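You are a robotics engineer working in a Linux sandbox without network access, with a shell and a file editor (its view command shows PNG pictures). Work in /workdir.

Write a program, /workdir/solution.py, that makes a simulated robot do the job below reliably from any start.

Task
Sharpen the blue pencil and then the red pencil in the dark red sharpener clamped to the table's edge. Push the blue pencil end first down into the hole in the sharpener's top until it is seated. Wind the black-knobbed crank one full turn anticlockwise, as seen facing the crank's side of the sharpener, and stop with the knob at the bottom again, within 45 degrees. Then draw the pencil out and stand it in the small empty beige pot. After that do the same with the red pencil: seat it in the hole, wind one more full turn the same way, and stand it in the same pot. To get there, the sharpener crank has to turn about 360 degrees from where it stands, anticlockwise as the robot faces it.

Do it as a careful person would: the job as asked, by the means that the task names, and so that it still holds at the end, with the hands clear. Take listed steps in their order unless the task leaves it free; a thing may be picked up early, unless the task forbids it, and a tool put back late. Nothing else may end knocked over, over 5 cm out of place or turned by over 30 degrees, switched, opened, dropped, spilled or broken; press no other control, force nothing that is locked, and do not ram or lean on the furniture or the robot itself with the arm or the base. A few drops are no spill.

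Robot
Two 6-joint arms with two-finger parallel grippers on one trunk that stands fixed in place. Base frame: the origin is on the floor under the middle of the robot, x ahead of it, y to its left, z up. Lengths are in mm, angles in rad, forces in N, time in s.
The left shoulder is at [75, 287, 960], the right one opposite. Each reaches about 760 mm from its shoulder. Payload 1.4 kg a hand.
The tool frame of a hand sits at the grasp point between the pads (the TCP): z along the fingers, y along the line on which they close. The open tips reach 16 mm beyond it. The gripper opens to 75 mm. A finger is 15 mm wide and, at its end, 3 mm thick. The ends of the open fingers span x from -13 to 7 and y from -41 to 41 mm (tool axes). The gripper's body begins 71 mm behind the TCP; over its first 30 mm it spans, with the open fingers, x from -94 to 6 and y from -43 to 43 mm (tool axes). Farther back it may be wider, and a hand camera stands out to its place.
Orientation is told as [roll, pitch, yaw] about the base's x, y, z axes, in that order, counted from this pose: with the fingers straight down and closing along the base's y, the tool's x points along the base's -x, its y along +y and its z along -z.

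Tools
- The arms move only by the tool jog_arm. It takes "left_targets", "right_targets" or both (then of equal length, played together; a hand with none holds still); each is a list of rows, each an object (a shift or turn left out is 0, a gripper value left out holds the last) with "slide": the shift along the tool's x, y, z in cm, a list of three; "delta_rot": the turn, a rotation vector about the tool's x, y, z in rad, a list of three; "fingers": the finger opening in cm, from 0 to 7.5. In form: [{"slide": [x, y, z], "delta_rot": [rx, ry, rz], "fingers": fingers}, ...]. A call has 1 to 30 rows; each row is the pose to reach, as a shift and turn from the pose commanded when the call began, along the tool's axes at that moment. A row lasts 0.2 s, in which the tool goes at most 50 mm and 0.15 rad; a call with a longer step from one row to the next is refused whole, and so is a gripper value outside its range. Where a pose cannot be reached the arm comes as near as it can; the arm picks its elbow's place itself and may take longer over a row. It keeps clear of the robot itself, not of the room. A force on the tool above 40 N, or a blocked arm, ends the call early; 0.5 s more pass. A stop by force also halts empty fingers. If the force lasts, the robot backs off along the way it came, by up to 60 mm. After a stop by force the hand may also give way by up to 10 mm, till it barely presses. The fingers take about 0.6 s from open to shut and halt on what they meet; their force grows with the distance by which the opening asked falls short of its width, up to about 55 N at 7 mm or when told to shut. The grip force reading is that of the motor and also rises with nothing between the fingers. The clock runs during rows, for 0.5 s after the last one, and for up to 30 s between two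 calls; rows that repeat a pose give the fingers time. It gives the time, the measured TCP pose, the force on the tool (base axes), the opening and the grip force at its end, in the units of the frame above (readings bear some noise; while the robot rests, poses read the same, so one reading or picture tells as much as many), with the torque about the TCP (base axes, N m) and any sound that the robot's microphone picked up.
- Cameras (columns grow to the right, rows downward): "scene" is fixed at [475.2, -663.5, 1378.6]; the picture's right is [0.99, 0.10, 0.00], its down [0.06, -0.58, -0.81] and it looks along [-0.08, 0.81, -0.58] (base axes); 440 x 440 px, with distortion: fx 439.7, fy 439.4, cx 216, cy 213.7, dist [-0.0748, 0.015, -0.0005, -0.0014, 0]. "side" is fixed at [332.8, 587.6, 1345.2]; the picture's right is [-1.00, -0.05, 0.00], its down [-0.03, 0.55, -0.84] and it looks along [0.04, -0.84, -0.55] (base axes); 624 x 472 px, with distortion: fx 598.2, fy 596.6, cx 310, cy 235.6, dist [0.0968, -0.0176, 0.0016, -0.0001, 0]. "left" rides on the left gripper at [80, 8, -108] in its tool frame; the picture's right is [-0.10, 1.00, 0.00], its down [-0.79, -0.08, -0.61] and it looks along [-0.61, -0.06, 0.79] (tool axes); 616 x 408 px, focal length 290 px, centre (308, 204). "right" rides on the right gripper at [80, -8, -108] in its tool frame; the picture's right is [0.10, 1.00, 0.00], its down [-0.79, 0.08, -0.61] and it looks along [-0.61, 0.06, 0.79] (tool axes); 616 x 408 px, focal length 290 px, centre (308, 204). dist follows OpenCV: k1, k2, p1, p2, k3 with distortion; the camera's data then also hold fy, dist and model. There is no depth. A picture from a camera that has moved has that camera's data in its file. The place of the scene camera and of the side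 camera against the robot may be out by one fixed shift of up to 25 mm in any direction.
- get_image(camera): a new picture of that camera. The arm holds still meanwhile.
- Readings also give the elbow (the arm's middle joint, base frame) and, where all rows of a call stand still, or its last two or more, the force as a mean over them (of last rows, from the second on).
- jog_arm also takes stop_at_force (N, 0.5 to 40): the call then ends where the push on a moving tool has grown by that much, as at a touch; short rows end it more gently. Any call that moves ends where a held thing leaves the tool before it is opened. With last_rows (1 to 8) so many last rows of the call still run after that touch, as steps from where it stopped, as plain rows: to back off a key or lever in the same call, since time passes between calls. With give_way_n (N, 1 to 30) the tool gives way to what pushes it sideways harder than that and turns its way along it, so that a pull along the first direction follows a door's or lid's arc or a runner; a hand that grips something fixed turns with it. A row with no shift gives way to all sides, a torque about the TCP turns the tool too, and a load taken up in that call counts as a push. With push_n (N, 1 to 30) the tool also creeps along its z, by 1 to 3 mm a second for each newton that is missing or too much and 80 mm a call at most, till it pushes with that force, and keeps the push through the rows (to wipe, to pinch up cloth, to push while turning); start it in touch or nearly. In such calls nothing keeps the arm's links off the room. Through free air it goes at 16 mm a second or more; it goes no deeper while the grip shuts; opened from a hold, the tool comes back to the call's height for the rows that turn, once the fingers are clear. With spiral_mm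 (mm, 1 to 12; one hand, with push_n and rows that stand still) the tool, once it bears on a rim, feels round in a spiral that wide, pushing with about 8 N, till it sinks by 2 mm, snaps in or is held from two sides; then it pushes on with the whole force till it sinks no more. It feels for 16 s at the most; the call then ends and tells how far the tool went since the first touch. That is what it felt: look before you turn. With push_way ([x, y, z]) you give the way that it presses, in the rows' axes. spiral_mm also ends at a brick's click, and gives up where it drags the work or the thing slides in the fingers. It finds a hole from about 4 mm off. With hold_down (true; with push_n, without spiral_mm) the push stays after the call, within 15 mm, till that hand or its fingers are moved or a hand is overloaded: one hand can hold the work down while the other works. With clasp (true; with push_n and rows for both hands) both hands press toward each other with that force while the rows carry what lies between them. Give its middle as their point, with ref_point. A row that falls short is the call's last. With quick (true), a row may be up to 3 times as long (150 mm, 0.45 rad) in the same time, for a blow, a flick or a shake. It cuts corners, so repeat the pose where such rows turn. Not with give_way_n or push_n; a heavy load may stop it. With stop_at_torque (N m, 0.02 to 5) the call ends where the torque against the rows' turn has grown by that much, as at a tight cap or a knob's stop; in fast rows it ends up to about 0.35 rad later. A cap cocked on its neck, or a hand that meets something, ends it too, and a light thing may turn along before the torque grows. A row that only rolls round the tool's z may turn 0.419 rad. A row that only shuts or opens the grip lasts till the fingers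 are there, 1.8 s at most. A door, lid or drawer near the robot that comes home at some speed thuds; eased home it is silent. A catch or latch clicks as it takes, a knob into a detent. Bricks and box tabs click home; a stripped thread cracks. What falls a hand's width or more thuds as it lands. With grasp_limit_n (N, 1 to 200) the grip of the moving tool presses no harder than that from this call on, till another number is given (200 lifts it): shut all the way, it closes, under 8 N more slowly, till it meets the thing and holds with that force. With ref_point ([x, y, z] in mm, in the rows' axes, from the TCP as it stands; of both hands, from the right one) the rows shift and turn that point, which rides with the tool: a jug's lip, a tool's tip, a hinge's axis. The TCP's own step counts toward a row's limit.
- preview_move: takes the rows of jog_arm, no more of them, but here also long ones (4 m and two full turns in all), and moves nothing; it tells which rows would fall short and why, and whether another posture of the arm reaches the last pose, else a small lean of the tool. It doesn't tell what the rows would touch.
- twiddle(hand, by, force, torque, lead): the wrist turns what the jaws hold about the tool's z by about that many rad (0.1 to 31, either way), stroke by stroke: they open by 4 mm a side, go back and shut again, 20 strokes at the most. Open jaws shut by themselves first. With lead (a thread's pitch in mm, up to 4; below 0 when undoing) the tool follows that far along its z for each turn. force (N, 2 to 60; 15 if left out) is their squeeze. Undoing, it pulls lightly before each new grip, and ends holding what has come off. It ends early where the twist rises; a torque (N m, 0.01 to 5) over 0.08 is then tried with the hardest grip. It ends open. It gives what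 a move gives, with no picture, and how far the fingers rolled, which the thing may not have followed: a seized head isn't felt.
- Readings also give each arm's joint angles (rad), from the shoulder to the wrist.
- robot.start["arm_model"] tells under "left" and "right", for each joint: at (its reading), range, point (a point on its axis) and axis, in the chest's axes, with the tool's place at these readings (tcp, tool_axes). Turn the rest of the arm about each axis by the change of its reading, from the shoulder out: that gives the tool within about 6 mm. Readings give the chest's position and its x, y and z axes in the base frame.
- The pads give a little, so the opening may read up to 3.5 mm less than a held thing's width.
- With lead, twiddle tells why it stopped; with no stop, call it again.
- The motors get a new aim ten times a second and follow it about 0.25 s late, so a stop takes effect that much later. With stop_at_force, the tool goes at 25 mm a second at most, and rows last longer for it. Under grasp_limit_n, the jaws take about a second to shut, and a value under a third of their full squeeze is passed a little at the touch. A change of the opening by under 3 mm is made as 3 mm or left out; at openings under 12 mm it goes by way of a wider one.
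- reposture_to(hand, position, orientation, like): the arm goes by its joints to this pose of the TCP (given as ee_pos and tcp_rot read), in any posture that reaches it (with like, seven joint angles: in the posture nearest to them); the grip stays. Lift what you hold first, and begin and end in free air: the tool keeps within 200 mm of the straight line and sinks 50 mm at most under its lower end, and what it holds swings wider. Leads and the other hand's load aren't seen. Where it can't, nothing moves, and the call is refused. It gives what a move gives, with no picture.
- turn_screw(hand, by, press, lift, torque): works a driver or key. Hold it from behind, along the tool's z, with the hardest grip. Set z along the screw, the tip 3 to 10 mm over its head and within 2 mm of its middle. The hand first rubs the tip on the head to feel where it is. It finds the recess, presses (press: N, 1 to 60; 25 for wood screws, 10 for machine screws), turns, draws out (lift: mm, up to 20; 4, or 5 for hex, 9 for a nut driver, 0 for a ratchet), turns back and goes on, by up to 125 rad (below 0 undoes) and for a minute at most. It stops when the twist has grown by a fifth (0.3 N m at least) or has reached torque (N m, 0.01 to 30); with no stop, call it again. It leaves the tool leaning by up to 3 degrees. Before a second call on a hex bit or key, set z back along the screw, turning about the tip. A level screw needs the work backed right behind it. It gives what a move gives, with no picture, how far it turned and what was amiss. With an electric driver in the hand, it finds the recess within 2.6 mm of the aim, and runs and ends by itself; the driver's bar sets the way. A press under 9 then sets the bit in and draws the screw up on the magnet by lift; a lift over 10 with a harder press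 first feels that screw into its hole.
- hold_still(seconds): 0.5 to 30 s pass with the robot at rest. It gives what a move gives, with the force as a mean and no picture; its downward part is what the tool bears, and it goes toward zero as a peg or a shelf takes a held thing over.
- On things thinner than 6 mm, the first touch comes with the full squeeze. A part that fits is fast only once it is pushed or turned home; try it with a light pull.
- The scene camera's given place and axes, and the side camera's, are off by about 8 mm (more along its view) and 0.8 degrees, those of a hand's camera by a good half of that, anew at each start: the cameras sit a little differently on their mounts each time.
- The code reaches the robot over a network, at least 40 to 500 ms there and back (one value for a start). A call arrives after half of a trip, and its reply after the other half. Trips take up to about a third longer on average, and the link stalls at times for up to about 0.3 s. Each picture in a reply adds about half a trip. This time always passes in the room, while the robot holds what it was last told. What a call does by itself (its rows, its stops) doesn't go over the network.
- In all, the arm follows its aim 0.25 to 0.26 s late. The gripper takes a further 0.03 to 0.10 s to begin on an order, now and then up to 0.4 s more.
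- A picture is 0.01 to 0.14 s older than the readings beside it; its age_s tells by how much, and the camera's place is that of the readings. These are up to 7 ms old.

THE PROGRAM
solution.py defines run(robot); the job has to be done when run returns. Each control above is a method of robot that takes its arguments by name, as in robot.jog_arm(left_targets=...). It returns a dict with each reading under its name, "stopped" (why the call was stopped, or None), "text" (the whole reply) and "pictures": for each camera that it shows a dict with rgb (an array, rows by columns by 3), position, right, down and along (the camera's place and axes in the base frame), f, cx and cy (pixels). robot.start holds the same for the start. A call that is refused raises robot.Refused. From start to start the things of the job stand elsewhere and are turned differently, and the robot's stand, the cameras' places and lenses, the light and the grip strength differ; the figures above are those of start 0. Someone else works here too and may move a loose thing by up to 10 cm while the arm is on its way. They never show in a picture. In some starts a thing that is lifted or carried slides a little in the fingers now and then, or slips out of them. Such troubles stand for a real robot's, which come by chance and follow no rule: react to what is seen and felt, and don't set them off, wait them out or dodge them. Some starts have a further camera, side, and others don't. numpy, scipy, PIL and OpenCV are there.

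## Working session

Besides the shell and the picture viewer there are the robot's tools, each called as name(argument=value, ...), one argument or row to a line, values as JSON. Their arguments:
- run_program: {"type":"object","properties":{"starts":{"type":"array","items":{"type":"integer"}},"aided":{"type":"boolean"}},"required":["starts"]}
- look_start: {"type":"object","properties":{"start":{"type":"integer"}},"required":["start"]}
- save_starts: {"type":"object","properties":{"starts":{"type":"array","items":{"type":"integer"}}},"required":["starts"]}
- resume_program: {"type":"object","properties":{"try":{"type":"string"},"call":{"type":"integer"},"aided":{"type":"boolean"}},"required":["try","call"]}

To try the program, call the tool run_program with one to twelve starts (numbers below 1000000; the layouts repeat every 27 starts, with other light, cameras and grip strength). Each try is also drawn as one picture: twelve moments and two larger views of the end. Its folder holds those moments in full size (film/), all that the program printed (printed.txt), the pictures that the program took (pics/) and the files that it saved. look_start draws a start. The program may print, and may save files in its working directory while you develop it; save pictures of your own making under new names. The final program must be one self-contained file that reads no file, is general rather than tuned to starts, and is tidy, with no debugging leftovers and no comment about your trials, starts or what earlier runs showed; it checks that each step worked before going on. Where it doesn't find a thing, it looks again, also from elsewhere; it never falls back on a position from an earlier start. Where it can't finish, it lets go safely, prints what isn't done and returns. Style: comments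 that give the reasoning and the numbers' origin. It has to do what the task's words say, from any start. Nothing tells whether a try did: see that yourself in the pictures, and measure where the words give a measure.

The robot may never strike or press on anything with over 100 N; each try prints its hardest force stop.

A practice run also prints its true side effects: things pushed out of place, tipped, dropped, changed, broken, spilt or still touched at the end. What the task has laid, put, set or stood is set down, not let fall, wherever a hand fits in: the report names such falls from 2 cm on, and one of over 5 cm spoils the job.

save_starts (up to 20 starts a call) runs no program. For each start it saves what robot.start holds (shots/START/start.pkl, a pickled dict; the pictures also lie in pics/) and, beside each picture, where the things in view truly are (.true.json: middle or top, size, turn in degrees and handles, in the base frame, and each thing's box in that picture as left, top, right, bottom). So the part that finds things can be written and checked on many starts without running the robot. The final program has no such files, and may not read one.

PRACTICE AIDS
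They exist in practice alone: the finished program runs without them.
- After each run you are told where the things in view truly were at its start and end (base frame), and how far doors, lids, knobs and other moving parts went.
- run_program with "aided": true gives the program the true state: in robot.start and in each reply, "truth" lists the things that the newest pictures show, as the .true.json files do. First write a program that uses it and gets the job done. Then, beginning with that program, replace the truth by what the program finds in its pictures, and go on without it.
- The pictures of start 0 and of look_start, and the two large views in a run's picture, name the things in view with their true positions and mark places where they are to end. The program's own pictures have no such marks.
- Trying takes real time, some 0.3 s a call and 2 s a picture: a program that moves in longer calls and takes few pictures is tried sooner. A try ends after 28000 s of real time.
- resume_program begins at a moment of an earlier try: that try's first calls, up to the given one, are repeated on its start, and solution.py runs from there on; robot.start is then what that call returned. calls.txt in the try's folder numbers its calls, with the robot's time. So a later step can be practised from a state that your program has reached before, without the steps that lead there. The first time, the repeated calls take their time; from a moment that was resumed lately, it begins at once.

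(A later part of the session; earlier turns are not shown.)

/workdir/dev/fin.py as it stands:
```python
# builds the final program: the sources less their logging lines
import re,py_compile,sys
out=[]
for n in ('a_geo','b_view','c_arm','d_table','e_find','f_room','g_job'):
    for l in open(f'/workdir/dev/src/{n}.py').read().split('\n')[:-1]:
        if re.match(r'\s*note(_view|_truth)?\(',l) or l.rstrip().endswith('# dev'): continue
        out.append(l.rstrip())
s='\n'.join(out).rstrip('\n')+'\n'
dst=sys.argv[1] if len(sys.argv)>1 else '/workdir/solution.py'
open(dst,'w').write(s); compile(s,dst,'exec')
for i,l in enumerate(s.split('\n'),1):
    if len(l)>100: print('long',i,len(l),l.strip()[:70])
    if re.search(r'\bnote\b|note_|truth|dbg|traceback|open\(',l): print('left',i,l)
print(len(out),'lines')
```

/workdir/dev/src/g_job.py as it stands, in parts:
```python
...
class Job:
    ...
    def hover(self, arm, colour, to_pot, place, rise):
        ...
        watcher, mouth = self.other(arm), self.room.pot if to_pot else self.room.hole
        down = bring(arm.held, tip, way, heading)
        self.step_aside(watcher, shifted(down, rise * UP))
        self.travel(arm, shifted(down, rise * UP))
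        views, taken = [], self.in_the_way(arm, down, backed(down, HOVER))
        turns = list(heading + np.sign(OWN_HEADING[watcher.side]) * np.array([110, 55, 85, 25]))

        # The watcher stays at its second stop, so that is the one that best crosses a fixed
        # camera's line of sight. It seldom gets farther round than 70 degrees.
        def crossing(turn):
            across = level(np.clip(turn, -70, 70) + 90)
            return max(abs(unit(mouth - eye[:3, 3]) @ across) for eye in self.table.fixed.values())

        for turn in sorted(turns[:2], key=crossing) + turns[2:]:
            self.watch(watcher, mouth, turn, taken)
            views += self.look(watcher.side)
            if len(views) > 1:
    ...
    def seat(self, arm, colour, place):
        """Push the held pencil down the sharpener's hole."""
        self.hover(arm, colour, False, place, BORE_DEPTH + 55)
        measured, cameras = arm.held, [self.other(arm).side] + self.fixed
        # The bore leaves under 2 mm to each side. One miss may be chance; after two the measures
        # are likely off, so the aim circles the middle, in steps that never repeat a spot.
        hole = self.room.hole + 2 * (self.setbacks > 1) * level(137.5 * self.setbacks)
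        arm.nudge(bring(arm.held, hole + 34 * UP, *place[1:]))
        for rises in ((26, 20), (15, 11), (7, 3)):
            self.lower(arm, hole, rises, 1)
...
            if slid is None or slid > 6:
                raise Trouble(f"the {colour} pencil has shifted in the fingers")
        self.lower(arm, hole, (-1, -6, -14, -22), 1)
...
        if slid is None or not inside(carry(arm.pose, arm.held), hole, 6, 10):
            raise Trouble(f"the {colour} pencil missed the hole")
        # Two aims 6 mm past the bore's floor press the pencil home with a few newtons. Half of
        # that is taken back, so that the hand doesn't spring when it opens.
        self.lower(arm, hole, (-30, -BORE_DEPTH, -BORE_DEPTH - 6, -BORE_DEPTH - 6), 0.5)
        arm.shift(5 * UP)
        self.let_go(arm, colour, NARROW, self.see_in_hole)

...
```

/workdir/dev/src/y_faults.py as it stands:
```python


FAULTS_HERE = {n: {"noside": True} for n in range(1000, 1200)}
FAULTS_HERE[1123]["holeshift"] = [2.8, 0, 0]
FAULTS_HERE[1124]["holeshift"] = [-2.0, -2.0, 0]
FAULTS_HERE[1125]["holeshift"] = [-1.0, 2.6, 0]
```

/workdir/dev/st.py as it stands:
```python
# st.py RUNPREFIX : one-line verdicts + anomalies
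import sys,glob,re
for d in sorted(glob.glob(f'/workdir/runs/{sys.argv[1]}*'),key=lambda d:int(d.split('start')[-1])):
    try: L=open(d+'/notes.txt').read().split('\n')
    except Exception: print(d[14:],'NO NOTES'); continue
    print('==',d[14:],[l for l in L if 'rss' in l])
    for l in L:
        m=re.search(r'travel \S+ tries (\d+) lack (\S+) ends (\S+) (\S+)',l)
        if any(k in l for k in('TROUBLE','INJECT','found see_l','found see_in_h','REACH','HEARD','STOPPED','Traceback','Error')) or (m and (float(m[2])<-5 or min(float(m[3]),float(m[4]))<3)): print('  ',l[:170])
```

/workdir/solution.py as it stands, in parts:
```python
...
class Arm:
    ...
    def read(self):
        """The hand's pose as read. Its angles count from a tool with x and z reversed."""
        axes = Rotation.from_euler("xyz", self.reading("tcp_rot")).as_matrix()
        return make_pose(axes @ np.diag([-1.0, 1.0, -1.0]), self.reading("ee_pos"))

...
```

run_program(
  starts=[1117,1116,56,1123,1124,1125,1126,1127],
  aided=true,
)

```text
start 1117: the program ran to its end; ended at 450 s after 321 calls; force stops 0; side effects: none; picture: runs/032_start1117/film.png
truly, at the start (base frame, mm): new colour pencil middle [399.0, 16.0, 753.0], turned -146.0 degrees; sharpener hole top [480.0, 75.0, 812.0], turned 180.0 degrees; sharpener crank middle [424.0, 75.0, 780.0], turned to 0.0 degrees (shut -7200.0, open 7200.0); brush pot middle [592.0, -110.0, 790.0], turned -72.0 degrees; new colour pencil middle [344.0, -83.0, 753.0], turned -59.0 degrees; ink pad lid middle [350.0, -250.0, 760.0], turned to 180.0 degrees (shut 0.0, open 180.0); ink pad middle [425.0, -250.0, 756.0], turned 180.0 degrees; shavings drawer middle [480.0, 69.0, 763.0], slid to 0.0 (shut 0.0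, open 50.0); glue pump middle [570.0, -244.0, 916.0], slid to -0.0 (shut 0.0, open 13.0); glue pump bottle middle [570.0, -230.0, 817.0], turned 0.0 degrees; sponge middle [370.0, -450.0, 766.0]
truly, at the end (base frame, mm): new colour pencil middle [611.0, -93.0, 843.0], turned -53.0 degrees; sharpener hole top [480.0, 75.0, 812.0], turned 180.0 degrees; sharpener crank middle [424.0, 75.0, 780.0], turned to 719.3 degrees (shut -7200.0, open 7200.0); brush pot middle [592.0, -110.0, 790.0], turned -72.0 degrees; new colour pencil middle [571.0, -94.0, 843.0], turned -4.0 degrees; glue pump middle [570.0, -244.0, 916.0], slid to -0.0 (shut 0.0, open 13.0); ink pad lid middle [350.0, -250.0, 760.0], turned to 180.0 degrees (shut 0.0, open 180.0); ink pad middle [425.0, -250.0, 756.0], turned 180.0 degrees; glue pump bottle middle [570.0, -230.0, 817.0], turned 0.0 degrees; sponge middle [370.0, -450.0, 766.0]; shavings drawer middle [480.0, 69.0, 763.0], slid to 0.0 (shut 0.0, open 50.0); rubber stamp middle [580.0, -470.0, 788.0], turned -170.0 degrees
truly, parts that move: sharpener crank turns from -7200 (shut) to 7200 (open) degrees: 0 at the start, 0 to 719.3 on the way, 719.3 at the end; ink pad lid turns from 0 (shut) to 180 (open) degrees: 180 at the start, 180 to 180 on the way, 180 at the end; shavings drawer slides from 0 (shut) to 50 (open) mm: 0 at the start, 0 to 0 on the way, 0 at the end; glue pump slides from 0 (shut) to 13 (open) mm: -0 at the start, -0 to -0 on the way, -0 at the end; dryer switch slides from 0 (shut) to 9 (open) mm: 0 at the start, 0 to 0 on the way, 0 at the end
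The blue pencil is sharpened and stands in the pot.
The red pencil is sharpened and stands in the pot.

start 1116: the program ran to its end; ended at 530 s after 319 calls; force stops 0; side effects: none; picture: runs/032_start1116/film.png
truly, at the start (base frame, mm): new colour pencil middle [399.0, 66.0, 753.0], turned -146.0 degrees; sharpener hole top [480.0, 125.0, 812.0], turned 180.0 degrees; sharpener crank middle [424.0, 125.0, 780.0], turned to 0.0 degrees (shut -7200.0, open 7200.0); brush pot middle [575.0, 12.0, 790.0], turned 45.0 degrees; new colour pencil middle [344.0, -33.0, 753.0], turned -59.0 degrees; ink pad lid middle [350.0, -200.0, 760.0], turned to 180.0 degrees (shut 0.0, open 180.0); ink pad middle [425.0, -200.0, 756.0], turned 180.0 degrees; shavings drawer middle [480.0, 119.0, 763.0], slid to 0.0 (shut 0.0, open 50.0); glue pump middle [570.0, -194.0, 916.0], slid to -0.0 (shut 0.0, open 13.0); glue pump bottle middle [570.0, -180.0, 817.0], turned 0.0 degrees; sponge middle [370.0, -400.0, 766.0]
truly, at the end (base frame, mm): new colour pencil middle [594.0, -6.0, 843.0], turned -48.0 degrees; sharpener hole top [480.0, 125.0, 812.0], turned 180.0 degrees; sharpener crank middle [424.0, 126.0, 780.0], turned to 717.7 degrees (shut -7200.0, open 7200.0); brush pot middle [575.0, 12.0, 790.0], turned 45.0 degrees; new colour pencil middle [574.0, 38.0, 843.0], turned 49.0 degrees; glue pump middle [570.0, -194.0, 916.0], slid to -0.0 (shut 0.0, open 13.0); ink pad lid middle [350.0, -200.0, 760.0], turned to 180.0 degrees (shut 0.0, open 180.0); ink pad middle [425.0, -200.0, 756.0], turned 180.0 degrees; sponge middle [370.0, -400.0, 766.0]; glue pump bottle middle [570.0, -180.0, 817.0], turned 0.0 degrees; shavings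 drawer middle [480.0, 119.0, 763.0], slid to 0.0 (shut 0.0, open 50.0); rubber stamp middle [580.0, -420.0, 788.0], turned -170.0 degrees; plywood offcut middle [685.0, -400.0, 751.0], turned -94.0 degrees
truly, parts that move: sharpener crank turns from -7200 (shut) to 7200 (open) degrees: 0 at the start, 0 to 717.7 on the way, 717.7 at the end; ink pad lid turns from 0 (shut) to 180 (open) degrees: 180 at the start, 180 to 180 on the way, 180 at the end; shavings drawer slides from 0 (shut) to 50 (open) mm: 0 at the start, 0 to 0 on the way, 0 at the end; glue pump slides from 0 (shut) to 13 (open) mm: -0 at the start, -0 to -0 on the way, -0 at the end; dryer switch slides from 0 (shut) to 9 (open) mm: 0 at the start, 0 to 0 on the way, 0 at the end
The blue pencil is sharpened and stands in the pot.
The red pencil is sharpened and stands in the pot.

start 56: the program ran to its end; ended at 471 s after 365 calls; force stops 0; side effects: none; picture: runs/032_start56/film.png
truly, at the start (base frame, mm): new colour pencil middle [399.0, 16.0, 753.0], turned -146.0 degrees; sharpener hole top [480.0, 75.0, 812.0], turned -180.0 degrees; sharpener crank middle [424.0, 75.0, 780.0], turned to 0.0 degrees (shut -7200.0, open 7200.0); brush pot middle [576.0, 7.0, 790.0], turned -122.0 degrees; new colour pencil middle [344.0, -83.0, 753.0], turned -59.0 degrees; ink pad lid middle [350.0, -250.0, 760.0], turned to 180.0 degrees (shut 0.0, open 180.0); shavings drawer middle [480.0, 70.0, 763.0], slid to 0.0 (shut 0.0, open 50.0); ink pad middle [425.0, -250.0, 756.0], turned -180.0 degrees; glue pump middle [570.0, -244.0, 916.0], slid to -0.0 (shut 0.0, open 13.0); glue pump bottle middle [570.0, -230.0, 817.0], turned 0.0 degrees
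truly, at the end (base frame, mm): new colour pencil middle [596.0, 25.0, 843.0], turned 65.0 degrees; sharpener hole top [480.0, 75.0, 812.0], turned -180.0 degrees; sharpener crank middle [424.0, 75.0, 780.0], turned to 719.2 degrees (shut -7200.0, open 7200.0); brush pot middle [576.0, 7.0, 790.0], turned -122.0 degrees; new colour pencil middle [578.0, -19.0, 843.0], turned 31.0 degrees; glue pump middle [570.0, -244.0, 916.0], slid to -0.0 (shut 0.0, open 13.0); ink pad lid middle [350.0, -250.0, 760.0], turned to 180.0 degrees (shut 0.0, open 180.0); ink pad middle [425.0, -250.0, 756.0], turned -180.0 degrees; glue pump bottle middle [570.0, -230.0, 817.0], turned 0.0 degrees; sponge middle [370.0, -450.0, 766.0]; shavings drawer middle [480.0, 70.0, 763.0], slid to 0.0 (shut 0.0, open 50.0); rubber stamp middle [580.0, -470.0, 788.0], turned -170.0 degrees
truly, parts that move: sharpener crank turns from -7200 (shut) to 7200 (open) degrees: 0 at the start, 0 to 719.2 on the way, 719.2 at the end; ink pad lid turns from 0 (shut) to 180 (open) degrees: 180 at the start, 180 to 180 on the way, 180 at the end; shavings drawer slides from 0 (shut) to 50 (open) mm: 0 at the start, 0 to 0 on the way, 0 at the end; glue pump slides from 0 (shut) to 13 (open) mm: -0 at the start, -0 to -0 on the way, -0 at the end; dryer switch slides from 0 (shut) to 9 (open) mm: 0 at the start, 0 to 0 on the way, 0 at the end
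Trying again: the blue pencil is not where it lay.
The blue pencil is sharpened and stands in the pot.
The red pencil is sharpened and stands in the pot.

start 1123: the program ran to its end; ended at 831 s after 522 calls; force stops 0; side effects: none; picture: runs/032_start1123/film.png
truly, at the start (base frame, mm): new colour pencil middle [449.0, 16.0, 753.0], turned -146.0 degrees; sharpener hole top [530.0, 75.0, 812.0], turned 180.0 degrees; sharpener crank middle [474.0, 75.0, 780.0], turned to 0.0 degrees (shut -7200.0, open 7200.0); brush pot middle [620.0, -122.0, 790.0], turned -158.0 degrees; new colour pencil middle [394.0, -83.0, 753.0], turned -59.0 degrees; ink pad lid middle [400.0, -250.0, 760.0], turned to 180.0 degrees (shut 0.0, open 180.0); ink pad middle [475.0, -250.0, 756.0], turned 180.0 degrees; glue pump middle [620.0, -244.0, 916.0], slid to -0.0 (shut 0.0, open 13.0); shavings drawer middle [530.0, 69.0, 763.0], slid to 0.0 (shut 0.0, open 50.0); glue pump bottle middle [620.0, -230.0, 817.0], turned 0.0 degrees; sponge middle [420.0, -450.0, 766.0]
truly, at the end (base frame, mm): new colour pencil middle [622.0, -96.0, 843.0], turned -51.0 degrees; sharpener hole top [530.0, 75.0, 812.0], turned 180.0 degrees; sharpener crank middle [474.0, 75.0, 780.0], turned to 720.3 degrees (shut -7200.0, open 7200.0); brush pot middle [620.0, -122.0, 790.0], turned -158.0 degrees; new colour pencil middle [593.0, -124.0, 843.0], turned -21.0 degrees; ink pad lid middle [400.0, -250.0, 760.0], turned to 180.0 degrees (shut 0.0, open 180.0); ink pad middle [475.0, -250.0, 756.0], turned 180.0 degrees; glue pump middle [620.0, -244.0, 916.0], slid to -0.0 (shut 0.0, open 13.0); sponge middle [420.0, -450.0, 766.0]; glue pump bottle middle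 [620.0, -230.0, 817.0], turned 0.0 degrees; shavings drawer middle [530.0, 69.0, 763.0], slid to 0.0 (shut 0.0, open 50.0); rubber stamp middle [630.0, -470.0, 788.0], turned -170.0 degrees
truly, parts that move: sharpener crank turns from -7200 (shut) to 7200 (open) degrees: 0 at the start, -0.1 to 720.3 on the way, 720.3 at the end; ink pad lid turns from 0 (shut) to 180 (open) degrees: 180 at the start, 180 to 180 on the way, 180 at the end; glue pump slides from 0 (shut) to 13 (open) mm: -0 at the start, -0 to -0 on the way, -0 at the end; shavings drawer slides from 0 (shut) to 50 (open) mm: 0 at the start, 0 to 0 on the way, 0 at the end; dryer switch slides from 0 (shut) to 9 (open) mm: 0 at the start, 0 to 0 on the way, 0 at the end
Trying again: the pencil did not go down freely.
Trying again: the pencil did not go down freely.
Trying again: the pencil did not go down freely.
Trying again: the pencil did not go down freely.
Trying again: the pencil did not go down freely.
Trying again: the pencil did not go down freely.
Trying again: the pencil did not go down freely.
Trying again: the pencil did not go down freely.
The blue pencil is sharpened and stands in the pot.
The red pencil is sharpened and stands in the pot.

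start 1124: the program ran to its end; ended at 444 s after 324 calls; force stops 0; side effects: none; picture: runs/032_start1124/film.png
truly, at the start (base frame, mm): new colour pencil middle [449.0, 66.0, 753.0], turned -146.0 degrees; sharpener hole top [530.0, 125.0, 812.0], turned -180.0 degrees; sharpener crank middle [474.0, 125.0, 780.0], turned to 0.0 degrees (shut -7200.0, open 7200.0); brush pot middle [577.0, -53.0, 790.0], turned 144.0 degrees; new colour pencil middle [394.0, -33.0, 753.0], turned -59.0 degrees; sponge middle [420.0, -400.0, 766.0]; ink pad lid middle [400.0, -200.0, 760.0], turned to 180.0 degrees (shut 0.0, open 180.0); ink pad middle [475.0, -200.0, 756.0], turned -180.0 degrees; glue pump middle [620.0, -194.0, 916.0], slid to -0.0 (shut 0.0, open 13.0); glue pump bottle middle [620.0, -180.0, 817.0], turned 0.0 degrees; rubber stamp middle [630.0, -420.0, 788.0], turned -170.0 degrees; shavings drawer middle [530.0, 120.0, 763.0], slid to 0.0 (shut 0.0, open 50.0); plywood offcut middle [735.0, -400.0, 751.0], turned -94.0 degrees; scrap bowl middle [700.0, -600.0, 776.0], turned -180.0 degrees
truly, at the end (base frame, mm): new colour pencil middle [597.0, -35.0, 843.0], turned -39.0 degrees; sharpener hole top [530.0, 125.0, 812.0], turned -180.0 degrees; sharpener crank middle [474.0, 125.0, 780.0], turned to 719.9 degrees (shut -7200.0, open 7200.0); brush pot middle [577.0, -53.0, 790.0], turned 144.0 degrees; new colour pencil middle [559.0, -73.0, 843.0], turned 40.0 degrees; ink pad lid middle [400.0, -200.0, 760.0], turned to 180.0 degrees (shut 0.0, open 180.0); glue pump middle [620.0, -194.0, 916.0], slid to -0.0 (shut 0.0, open 13.0); sponge middle [420.0, -400.0, 766.0]; ink pad middle [475.0, -200.0, 756.0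], turned -180.0 degrees; glue pump bottle middle [620.0, -180.0, 817.0], turned 0.0 degrees; shavings drawer middle [530.0, 120.0, 763.0], slid to 0.0 (shut 0.0, open 50.0); rubber stamp middle [630.0, -420.0, 788.0], turned -170.0 degrees
truly, parts that move: sharpener crank turns from -7200 (shut) to 7200 (open) degrees: 0 at the start, 0 to 719.9 on the way, 719.9 at the end; ink pad lid turns from 0 (shut) to 180 (open) degrees: 180 at the start, 180 to 180 on the way, 180 at the end; glue pump slides from 0 (shut) to 13 (open) mm: -0 at the start, -0 to -0 on the way, -0 at the end; shavings drawer slides from 0 (shut) to 50 (open) mm: 0 at the start, 0 to 0 on the way, 0 at the end; dryer switch slides from 0 (shut) to 9 (open) mm: 0 at the start, 0 to 0 on the way, 0 at the end
The blue pencil is sharpened and stands in the pot.
The red pencil is sharpened and stands in the pot.

start 1125: the program ran to its end; ended at 584 s after 426 calls; force stops 0; side effects: none; picture: runs/032_start1125/film.png
truly, at the start (base frame, mm): new colour pencil middle [399.0, 16.0, 753.0], turned -146.0 degrees; sharpener hole top [480.0, 75.0, 812.0], turned 180.0 degrees; sharpener crank middle [424.0, 75.0, 780.0], turned to 0.0 degrees (shut -7200.0, open 7200.0); brush pot middle [540.0, -44.0, 790.0], turned 154.0 degrees; new colour pencil middle [344.0, -83.0, 753.0], turned -59.0 degrees; ink pad lid middle [350.0, -250.0, 760.0], turned to 180.0 degrees (shut 0.0, open 180.0); shavings drawer middle [480.0, 69.0, 763.0], slid to 0.0 (shut 0.0, open 50.0); ink pad middle [425.0, -250.0, 756.0], turned 180.0 degrees; glue pump middle [570.0, -244.0, 916.0], slid to -0.0 (shut 0.0, open 13.0); glue pump bottle middle [570.0, -230.0, 817.0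], turned 0.0 degrees
truly, at the end (base frame, mm): new colour pencil middle [559.0, -62.0, 843.0], turned -63.0 degrees; sharpener hole top [480.0, 75.0, 812.0], turned 180.0 degrees; sharpener crank middle [424.0, 75.0, 780.0], turned to 720.2 degrees (shut -7200.0, open 7200.0); brush pot middle [540.0, -44.0, 790.0], turned 154.0 degrees; new colour pencil middle [540.0, -18.0, 843.0], turned 67.0 degrees; glue pump middle [570.0, -244.0, 916.0], slid to -0.0 (shut 0.0, open 13.0); ink pad lid middle [350.0, -250.0, 760.0], turned to 180.0 degrees (shut 0.0, open 180.0); ink pad middle [425.0, -250.0, 756.0], turned 180.0 degrees; glue pump bottle middle [570.0, -230.0, 817.0], turned 0.0 degrees; sponge middle [370.0, -450.0, 766.0]; shavings drawer middle [480.0, 69.0, 763.0], slid to 0.0 (shut 0.0, open 50.0); rubber stamp middle [580.0, -470.0, 788.0], turned -170.0 degrees
truly, parts that move: sharpener crank turns from -7200 (shut) to 7200 (open) degrees: 0 at the start, 0 to 720.2 on the way, 720.2 at the end; ink pad lid turns from 0 (shut) to 180 (open) degrees: 180 at the start, 180 to 180 on the way, 180 at the end; shavings drawer slides from 0 (shut) to 50 (open) mm: 0 at the start, 0 to 0 on the way, 0 at the end; glue pump slides from 0 (shut) to 13 (open) mm: -0 at the start, -0 to -0 on the way, -0 at the end; dryer switch slides from 0 (shut) to 9 (open) mm: 0 at the start, 0 to 0 on the way, 0 at the end
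Trying again: the pencil did not go down freely.
Trying again: the pencil did not go down freely.
Trying again: the pencil did not go down freely.
Trying again: the pencil did not go down freely.
The blue pencil is sharpened and stands in the pot.
The red pencil is sharpened and stands in the pot.

start 1126: the program ran to its end; ended at 509 s after 322 calls; force stops 0; side effects: none; picture: runs/032_start1126/film.png
truly, at the start (base frame, mm): new colour pencil middle [399.0, -34.0, 753.0], turned -146.0 degrees; sharpener hole top [480.0, 25.0, 812.0], turned 180.0 degrees; sharpener crank middle [424.0, 25.0, 780.0], turned to 0.0 degrees (shut -7200.0, open 7200.0); brush pot middle [470.0, -178.0, 790.0], turned -2.0 degrees; new colour pencil middle [344.0, -133.0, 753.0], turned -59.0 degrees; ink pad lid middle [350.0, -300.0, 760.0], turned to 180.0 degrees (shut 0.0, open 180.0); glue pump middle [570.0, -294.0, 916.0], slid to -0.0 (shut 0.0, open 13.0); ink pad middle [425.0, -300.0, 756.0], turned 180.0 degrees; shavings drawer middle [480.0, 19.0, 763.0], slid to 0.0 (shut 0.0, open 50.0); glue pump bottle middle [570.0, -280.0, 817.0], turned 0.0 degrees; sponge middle [370.0, -500.0, 766.0]
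truly, at the end (base frame, mm): new colour pencil middle [497.0, -180.0, 843.0], turned -78.0 degrees; sharpener hole top [480.0, 25.0, 812.0], turned 180.0 degrees; sharpener crank middle [424.0, 25.0, 780.0], turned to 720.0 degrees (shut -7200.0, open 7200.0); brush pot middle [470.0, -178.0, 790.0], turned -2.0 degrees; new colour pencil middle [468.0, -204.0, 843.0], turned 62.0 degrees; glue pump middle [570.0, -294.0, 916.0], slid to -0.0 (shut 0.0, open 13.0); ink pad lid middle [350.0, -300.0, 760.0], turned to 180.0 degrees (shut 0.0, open 180.0); ink pad middle [425.0, -300.0, 756.0], turned 180.0 degrees; glue pump bottle middle [570.0, -280.0, 817.0], turned 0.0 degrees; sponge middle [370.0, -500.0, 766.0]; shavings drawer middle [480.0, 19.0, 763.0], slid to 0.0 (shut 0.0, open 50.0); rubber stamp middle [580.0, -520.0, 788.0], turned -170.0 degrees
truly, parts that move: sharpener crank turns from -7200 (shut) to 7200 (open) degrees: 0 at the start, 0 to 720 on the way, 720 at the end; ink pad lid turns from 0 (shut) to 180 (open) degrees: 180 at the start, 180 to 180 on the way, 180 at the end; glue pump slides from 0 (shut) to 13 (open) mm: -0 at the start, -0 to -0 on the way, -0 at the end; shavings drawer slides from 0 (shut) to 50 (open) mm: 0 at the start, 0 to 0 on the way, 0 at the end; dryer switch slides from 0 (shut) to 9 (open) mm: 0 at the start, 0 to 0 on the way, 0 at the end
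The blue pencil is sharpened and stands in the pot.
The red pencil is sharpened and stands in the pot.

start 1127: the program ran to its end; ended at 458 s after 316 calls; force stops 0; side effects: none; picture: runs/032_start1127/film.png
truly, at the start (base frame, mm): new colour pencil middle [399.0, 16.0, 753.0], turned -146.0 degrees; sharpener hole top [480.0, 75.0, 812.0], turned 180.0 degrees; sharpener crank middle [424.0, 75.0, 780.0], turned to 0.0 degrees (shut -7200.0, open 7200.0); brush pot middle [622.0, -37.0, 790.0], turned -43.0 degrees; new colour pencil middle [344.0, -83.0, 753.0], turned -59.0 degrees; ink pad lid middle [350.0, -250.0, 760.0], turned to 180.0 degrees (shut 0.0, open 180.0); shavings drawer middle [480.0, 69.0, 763.0], slid to 0.0 (shut 0.0, open 50.0); ink pad middle [425.0, -250.0, 756.0], turned 180.0 degrees; glue pump middle [570.0, -244.0, 916.0], slid to -0.0 (shut 0.0, open 13.0); glue pump bottle middle [570.0, -230.0, 817.0], turned 0.0 degrees; sponge middle [370.0, -450.0, 766.0]
truly, at the end (base frame, mm): new colour pencil middle [642.0, -20.0, 843.0], turned -92.0 degrees; sharpener hole top [480.0, 75.0, 812.0], turned 180.0 degrees; sharpener crank middle [424.0, 76.0, 780.0], turned to 717.9 degrees (shut -7200.0, open 7200.0); brush pot middle [622.0, -37.0, 790.0], turned -43.0 degrees; new colour pencil middle [595.0, -38.0, 843.0], turned 21.0 degrees; glue pump middle [570.0, -244.0, 916.0], slid to -0.0 (shut 0.0, open 13.0); ink pad lid middle [350.0, -250.0, 760.0], turned to 180.0 degrees (shut 0.0, open 180.0); ink pad middle [425.0, -250.0, 756.0], turned 180.0 degrees; glue pump bottle middle [570.0, -230.0, 817.0], turned 0.0 degrees; sponge middle [370.0, -450.0, 766.0]; shavings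 drawer middle [480.0, 69.0, 763.0], slid to 0.0 (shut 0.0, open 50.0); rubber stamp middle [580.0, -470.0, 788.0], turned -170.0 degrees
truly, parts that move: sharpener crank turns from -7200 (shut) to 7200 (open) degrees: 0 at the start, 0 to 717.9 on the way, 717.9 at the end; ink pad lid turns from 0 (shut) to 180 (open) degrees: 180 at the start, 180 to 180 on the way, 180 at the end; shavings drawer slides from 0 (shut) to 50 (open) mm: 0 at the start, 0 to 0 on the way, 0 at the end; glue pump slides from 0 (shut) to 13 (open) mm: -0 at the start, -0 to -0 on the way, -0 at the end; dryer switch slides from 0 (shut) to 9 (open) mm: 0 at the start, 0 to 0 on the way, 0 at the end; glue gun trigger slides from 0 (shut) to 13 (open) mm: -0 at the start, -0 to -0 on the way, -0 at the end
The blue pencil is sharpened and stands in the pot.
The red pencil is sharpened and stands in the pot.
```

```bash
cd /workdir/dev; python3 st.py 032 | cut -c1-130; python3 mouth2.py "032_start11[12][67]" | head -6; for s in 1123 1124 1125; do echo == $s; grep -A1 "standing" ../runs/032_start$s/notes.txt | grep -E "z \[8" | cut -c1-100;  grep -E "down -22" ../runs/032_start$s/notes.txt | cut -c1-100; done; echo; grep -E "leave|plan|TROUBLE|found|grip [0-9]\.[0-9] |release|lay" ../runs/032_start56/notes.txt | cut -c1-140
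```

```text
== 032_start56 ['365 rss MB 380 cpu 102.9']
   20 TROUBLE the blue pencil is not where it lay 
   27 found see_lying [417.2 37.6 753.4 432.3 -136.7 753.4]
== 032_start1116 ['319 rss MB 374 cpu 82.7']
== 032_start1117 ['321 rss MB 378 cpu 99.6']
== 032_start1123 ['522 rss MB 379 cpu 147.5']
   45 TROUBLE the pencil did not go down freely 
   70 TROUBLE the pencil did not go down freely 
   95 TROUBLE the pencil did not go down freely 
   120 TROUBLE the pencil did not go down freely 
   298 TROUBLE the pencil did not go down freely 
   323 TROUBLE the pencil did not go down freely 
   348 TROUBLE the pencil did not go down freely 
   373 TROUBLE the pencil did not go down freely 
== 032_start1124 ['324 rss MB 376 cpu 95.2']
== 032_start1125 ['426 rss MB 377 cpu 127.9']
   46 TROUBLE the pencil did not go down freely 
   71 TROUBLE the pencil did not go down freely 
   109 travel left tries 3 lack 0.00 ends 0.84 44.5 length 629.1
   250 TROUBLE the pencil did not go down freely 
   275 TROUBLE the pencil did not go down freely 
   416 travel left tries 1 lack 0.00 ends -16.5 81.9 length 413.3
== 032_start1126 ['322 rss MB 377 cpu 93.4']
   9 travel left tries 1 lack 0.00 ends 64.8 2.46 length 341.1
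== 032_start1127 ['316 rss MB 377 cpu 95.4']
8
true centre at 11                  mean [-0.5  -0.62] sd [0.5  0.99] max [1. 2.]
est-true centre at 11              mean [0.14 0.31] sd [0.51 0.67] max [1.2 1.5]
  (along, across heading)          mean [0.05 0.38] sd [0.59 0.58] max [1.02 1.25]
est-true z at 11                   mean [-0.9] sd [0.83] max [2.]
est-true z at -22                  mean [-0.78] sd [0.54] max [1.9]
== 1123
157    est-truth [-0.4 0.5 0.5] tilt 180 z [812.0 987.0]
410    est-truth [-2.9 1.6 0.5] tilt 0 z [812.0 987.0]
45    down -22 [9.5 -2.9 20.0] lag 40.6 [-2.1 0.1 8.0] 6.3
70    down -22 [9.4 -2.5 18.8] lag 37.9 [-0.4 0.5 7.0] 6.3
95    down -22 [8.8 -2.1 18.9] lag 36.7 [-1.5 0.0 6.7] 5.7
120    down -22 [7.2 -1.9 19.4] lag 38.4 [-2.9 0.2 9.6] 5.7
145    down -22 [1.3 0.2 0.6] lag 5.2 [0.1 -0.6 3.1] 5.7
298    down -22 [7.2 4.1 19.1] lag 39.6 [-1.1 -0.8 4.8] 6.5
323    down -22 [8.5 6.3 19.1] lag 37.9 [-1.7 -1.0 6.3] 6.5
348    down -22 [7.6 6.3 19.4] lag 38.6 [0.2 -0.4 5.0] 6.5
373    down -22 [7.4 5.6 19.3] lag 37.9 [-0.6 0.8 5.3] 6.5
398    down -22 [0.2 -0.3 -0.1] lag 6.2 [0.9 0.2 3.2] 6.5
== 1124
57    est-truth [3.9 2.5 2.2] tilt 175 z [812.0 987.0]
207    est-truth [1.0 2.5 3.5] tilt 0 z [812.0 987.0]
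45    down -22 [0.7 0.6 0.1] lag 7.2 [3.1 -0.6 1.0] 6.5
195    down -22 [1.3 0.8 3.5] lag 14.2 [0.0 0.8 2.3] 6.5
== 1125
108    est-truth [3.7 -0.3 0.1] tilt 174 z [812.0 987.0]
312    est-truth [1.0 -1.7 1.8] tilt 7 z [812.0 987.0]
46    down -22 [7.7 -3.5 18.9] lag 37.1 [-2.3 0.8 8.8] 6.5
71    down -22 [8.1 -3.8 19.2] lag 36.5 [-2.4 0.3 8.6] 6.5
96    down -22 [0.1 0.1 -0.3] lag 4.1 [1.3 -0.7 2.2] 6.5
250    down -22 [8.2 8.2 19.7] lag 39.8 [-1.3 -0.4 6.8] 6.5
275    down -22 [8.3 6.9 19.5] lag 39.0 [-1.4 -0.5 5.6] 6.5
300    down -22 [-0.4 0.1 -0.2] lag 5.7 [-0.5 0.5 2.7] 6.5

8 plan left True 1.21 [[112.0 0.0 13.0] [-63.0 0.0 12.8]]
8 plan right True 0.30 [[142.5 -0.0 69.4] [-21.9 -0.0 9.4]]
20 TROUBLE the blue pencil is not where it lay 
27 found see_lying [417.2 37.6 753.4 432.3 -136.7 753.4]
27 plan left True 0.14 [[82.0 0.3 14.1] [-93.0 0.3 14.1]]
27 plan right True 0.83 [[110.5 0.0 34.4] [-61.8 0.0 4.0]]
42 grip 6.5 56.8 [108.8 -0.1 36.4 -63.1 -0.7 3.7]
43 leave 1.00 [[487.2 78.6 811.8] [0.0 0.0 1.0] 50.0]
146 plan left True 1.50 [[96.0 0.0 101.0] [-27.7 0.0 -22.7]]
146 plan right True 1.56 [[132.2 0.0 38.2] [-36.8 0.0 -7.1]]
157 grip 6.0 56.8 [132.4 -1.1 37.1 -36.6 1.3 -8.1]
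158 leave 1.00 [[592.9 20.5 754.9] [0.1 0.1 1.0] 40.0]
182 release
188 plan left True 0.45 [[67.0 0.0 12.4] [-108.0 0.0 12.5]]
188 plan right True 1.28 [[95.8 0.0 31.6] [-76.5 -0.0 1.2]]
203 grip 6.7 57.1 [94.9 -0.4 32.1 -77.3 -1.8 1.0]
204 leave 1.00 [[487.2 78.6 811.8] [0.0 0.0 1.0] 40.0]
310 plan left True 1.32 [[96.0 0.0 101.0] [-27.7 0.0 -22.7]]
310 plan right True 1.42 [[96.0 0.0 101.0] [-27.7 0.0 -22.7]]
321 grip 6.7 57.3 [100.7 -0.5 100.2 -24.4 0.1 -22.2]
322 leave 1.00 [[584.5 -1.7 754.9] [-0.0 -0.1 1.0] 40.0]
346 release
359 found see_in_pot [590.3 15.6 755.0 614.4 42.6 926.3]
365 found see_in_pot [586.1 -1.0 754.9 585.5 -27.5 927.9]
```

```bash
cd /workdir/dev; python3 - <<'E'
p='src/g_job.py'; s=open(p).read()
def rep(a,b):
    global s
    assert s.count(a)==1,a
    s=s.replace(a,b)
rep("camera's line of sight. It seldom gets farther round than 70 degrees.","camera's line of sight. Its arm's reach keeps it within about 70 degrees of ahead.")
rep("so the aim circles the middle, in steps that never repeat a spot.","so the aim circles the middle by the golden angle, which never repeats.")
open(p,'w').write(s)
E
printf '\n\nFAULTS_HERE = {}\n' > src/y_faults.py; python3 fin.py; cp ../solution.py final_v2.py; diff final_v1.py final_v2.py; python3 -m pyflakes ../solution.py 2>&1 | head
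```

```text
1620 lines
683c683
< ALONG = np.arange(-70.0, PENCIL_LENGTH + 70)       # stations (mm) from a pencil's first end
---
> ALONG = np.arange(-69.5, PENCIL_LENGTH + 70)       # stations (mm) from a pencil's first end
732c732
< def find_pencil(views, colour, ends, doubt, reach, witnesses=1, least=30):
---
> def find_pencil(views, colour, ends, doubt, reach, witnesses=1, least=30, pivot=0.0):
734,735c734,735
<     residuals of what else is known of its place. So many witnesses among the views must agree
<     on it and show at least that much of its length."""
---
>     residuals of what else is known of its place; if it has swung, then about the station pivot.
>     So many witnesses among the views must agree on it and show at least that much of its length."""
759a760,762
>     way = unit(line[1] - line[0])
>     line = (line[0] + (line[1] - line[0]) * pivot / PENCIL_LENGTH
>             + np.outer([-pivot, PENCIL_LENGTH - pivot], way))
761,763c764
<     if start is None:
<         return None
<     return line[0] + np.outer([start, start + PENCIL_LENGTH], unit(line[1] - line[0]))
---
>     return None if start is None else line + start * way
1024c1025
<         return scores + self.chance.normal(0, 0.06 * self.setbacks, np.shape(scores))
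---
>         return scores + self.chance.normal(0, 0.06 * min(self.setbacks, 5), np.shape(scores))
1110c1111
<     def see_held(self, arm, colour, views, reach):
---
>     def see_held(self, arm, colour, views, reach, measured=None):
1111a1113
>         If it was just measured from two sides, that stands in for what these views leave open.
1116a1119,1120
>             if measured is not None:
>                 return tamed((ends - measured) / [3, 2, 3])
1119a1124
>         gripped = (PAD - held[0]) @ unit(held[1] - held[0])
1121c1126
<             ends = find_pencil(views, colour, carry(pose, held), doubt, within)
---
>             ends = find_pencil(views, colour, carry(pose, held), doubt, within, pivot=gripped)
1353,1354c1358,1367
<         for angle in (110, 55, 85, 25):
<             self.watch(watcher, mouth, heading + angle * np.sign(OWN_HEADING[watcher.side]), taken)
---
>         turns = list(heading + np.sign(OWN_HEADING[watcher.side]) * np.array([110, 55, 85, 25]))
> 
>         # The watcher stays at its second stop, so that is the one that best crosses a fixed
>         # camera's line of sight. Its arm's reach keeps it within about 70 degrees of ahead.
>         def crossing(turn):
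>             across = level(np.clip(turn, -70, 70) + 90)
>             return max(abs(unit(mouth - eye[:3, 3]) @ across) for eye in self.table.fixed.values())
> 
>         for turn in sorted(turns[:2], key=crossing) + turns[2:]:
>             self.watch(watcher, mouth, turn, taken)
1380d1392
<         hole, cameras = self.room.hole, [self.other(arm).side] + self.fixed
1381a1394,1397
>         measured, cameras = arm.held, [self.other(arm).side] + self.fixed
>         # The bore leaves under 2 mm to each side. One miss may be chance; after two the measures
>         # are likely off, so the aim circles the middle by the golden angle, which never repeats.
>         hole = self.room.hole + 2 * (self.setbacks > 1) * level(137.5 * self.setbacks)
1383c1399
<         for rises in ((26, 20), (15, 11)):
---
>         for rises in ((26, 20), (15, 11), (7, 3)):
1385c1401
<             slid = self.see_held(arm, colour, self.look(*cameras), 10)
---
>             slid = self.see_held(arm, colour, self.look(*cameras), 10, measured)
1388,1389c1404,1405
<         self.lower(arm, hole, (7, 3, -1, -6, -14, -22), 1)
<         slid = self.see_held(arm, colour, self.look(*cameras), 20)
---
>         self.lower(arm, hole, (-1, -6, -14, -22), 1)
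>         slid = self.see_held(arm, colour, self.look(*cameras), 20, measured)
1406c1422
<         self.see_held(arm, colour, views, 15)
---
>         self.see_held(arm, colour, views, 15, arm.held)
1557c1573
<         for _ in range(40):
---
>         for _ in range(50):
1563c1579
<                 if self.setbacks > 5:
---
>                 if self.setbacks > 9:
python3.13: No module named pyflakes
```

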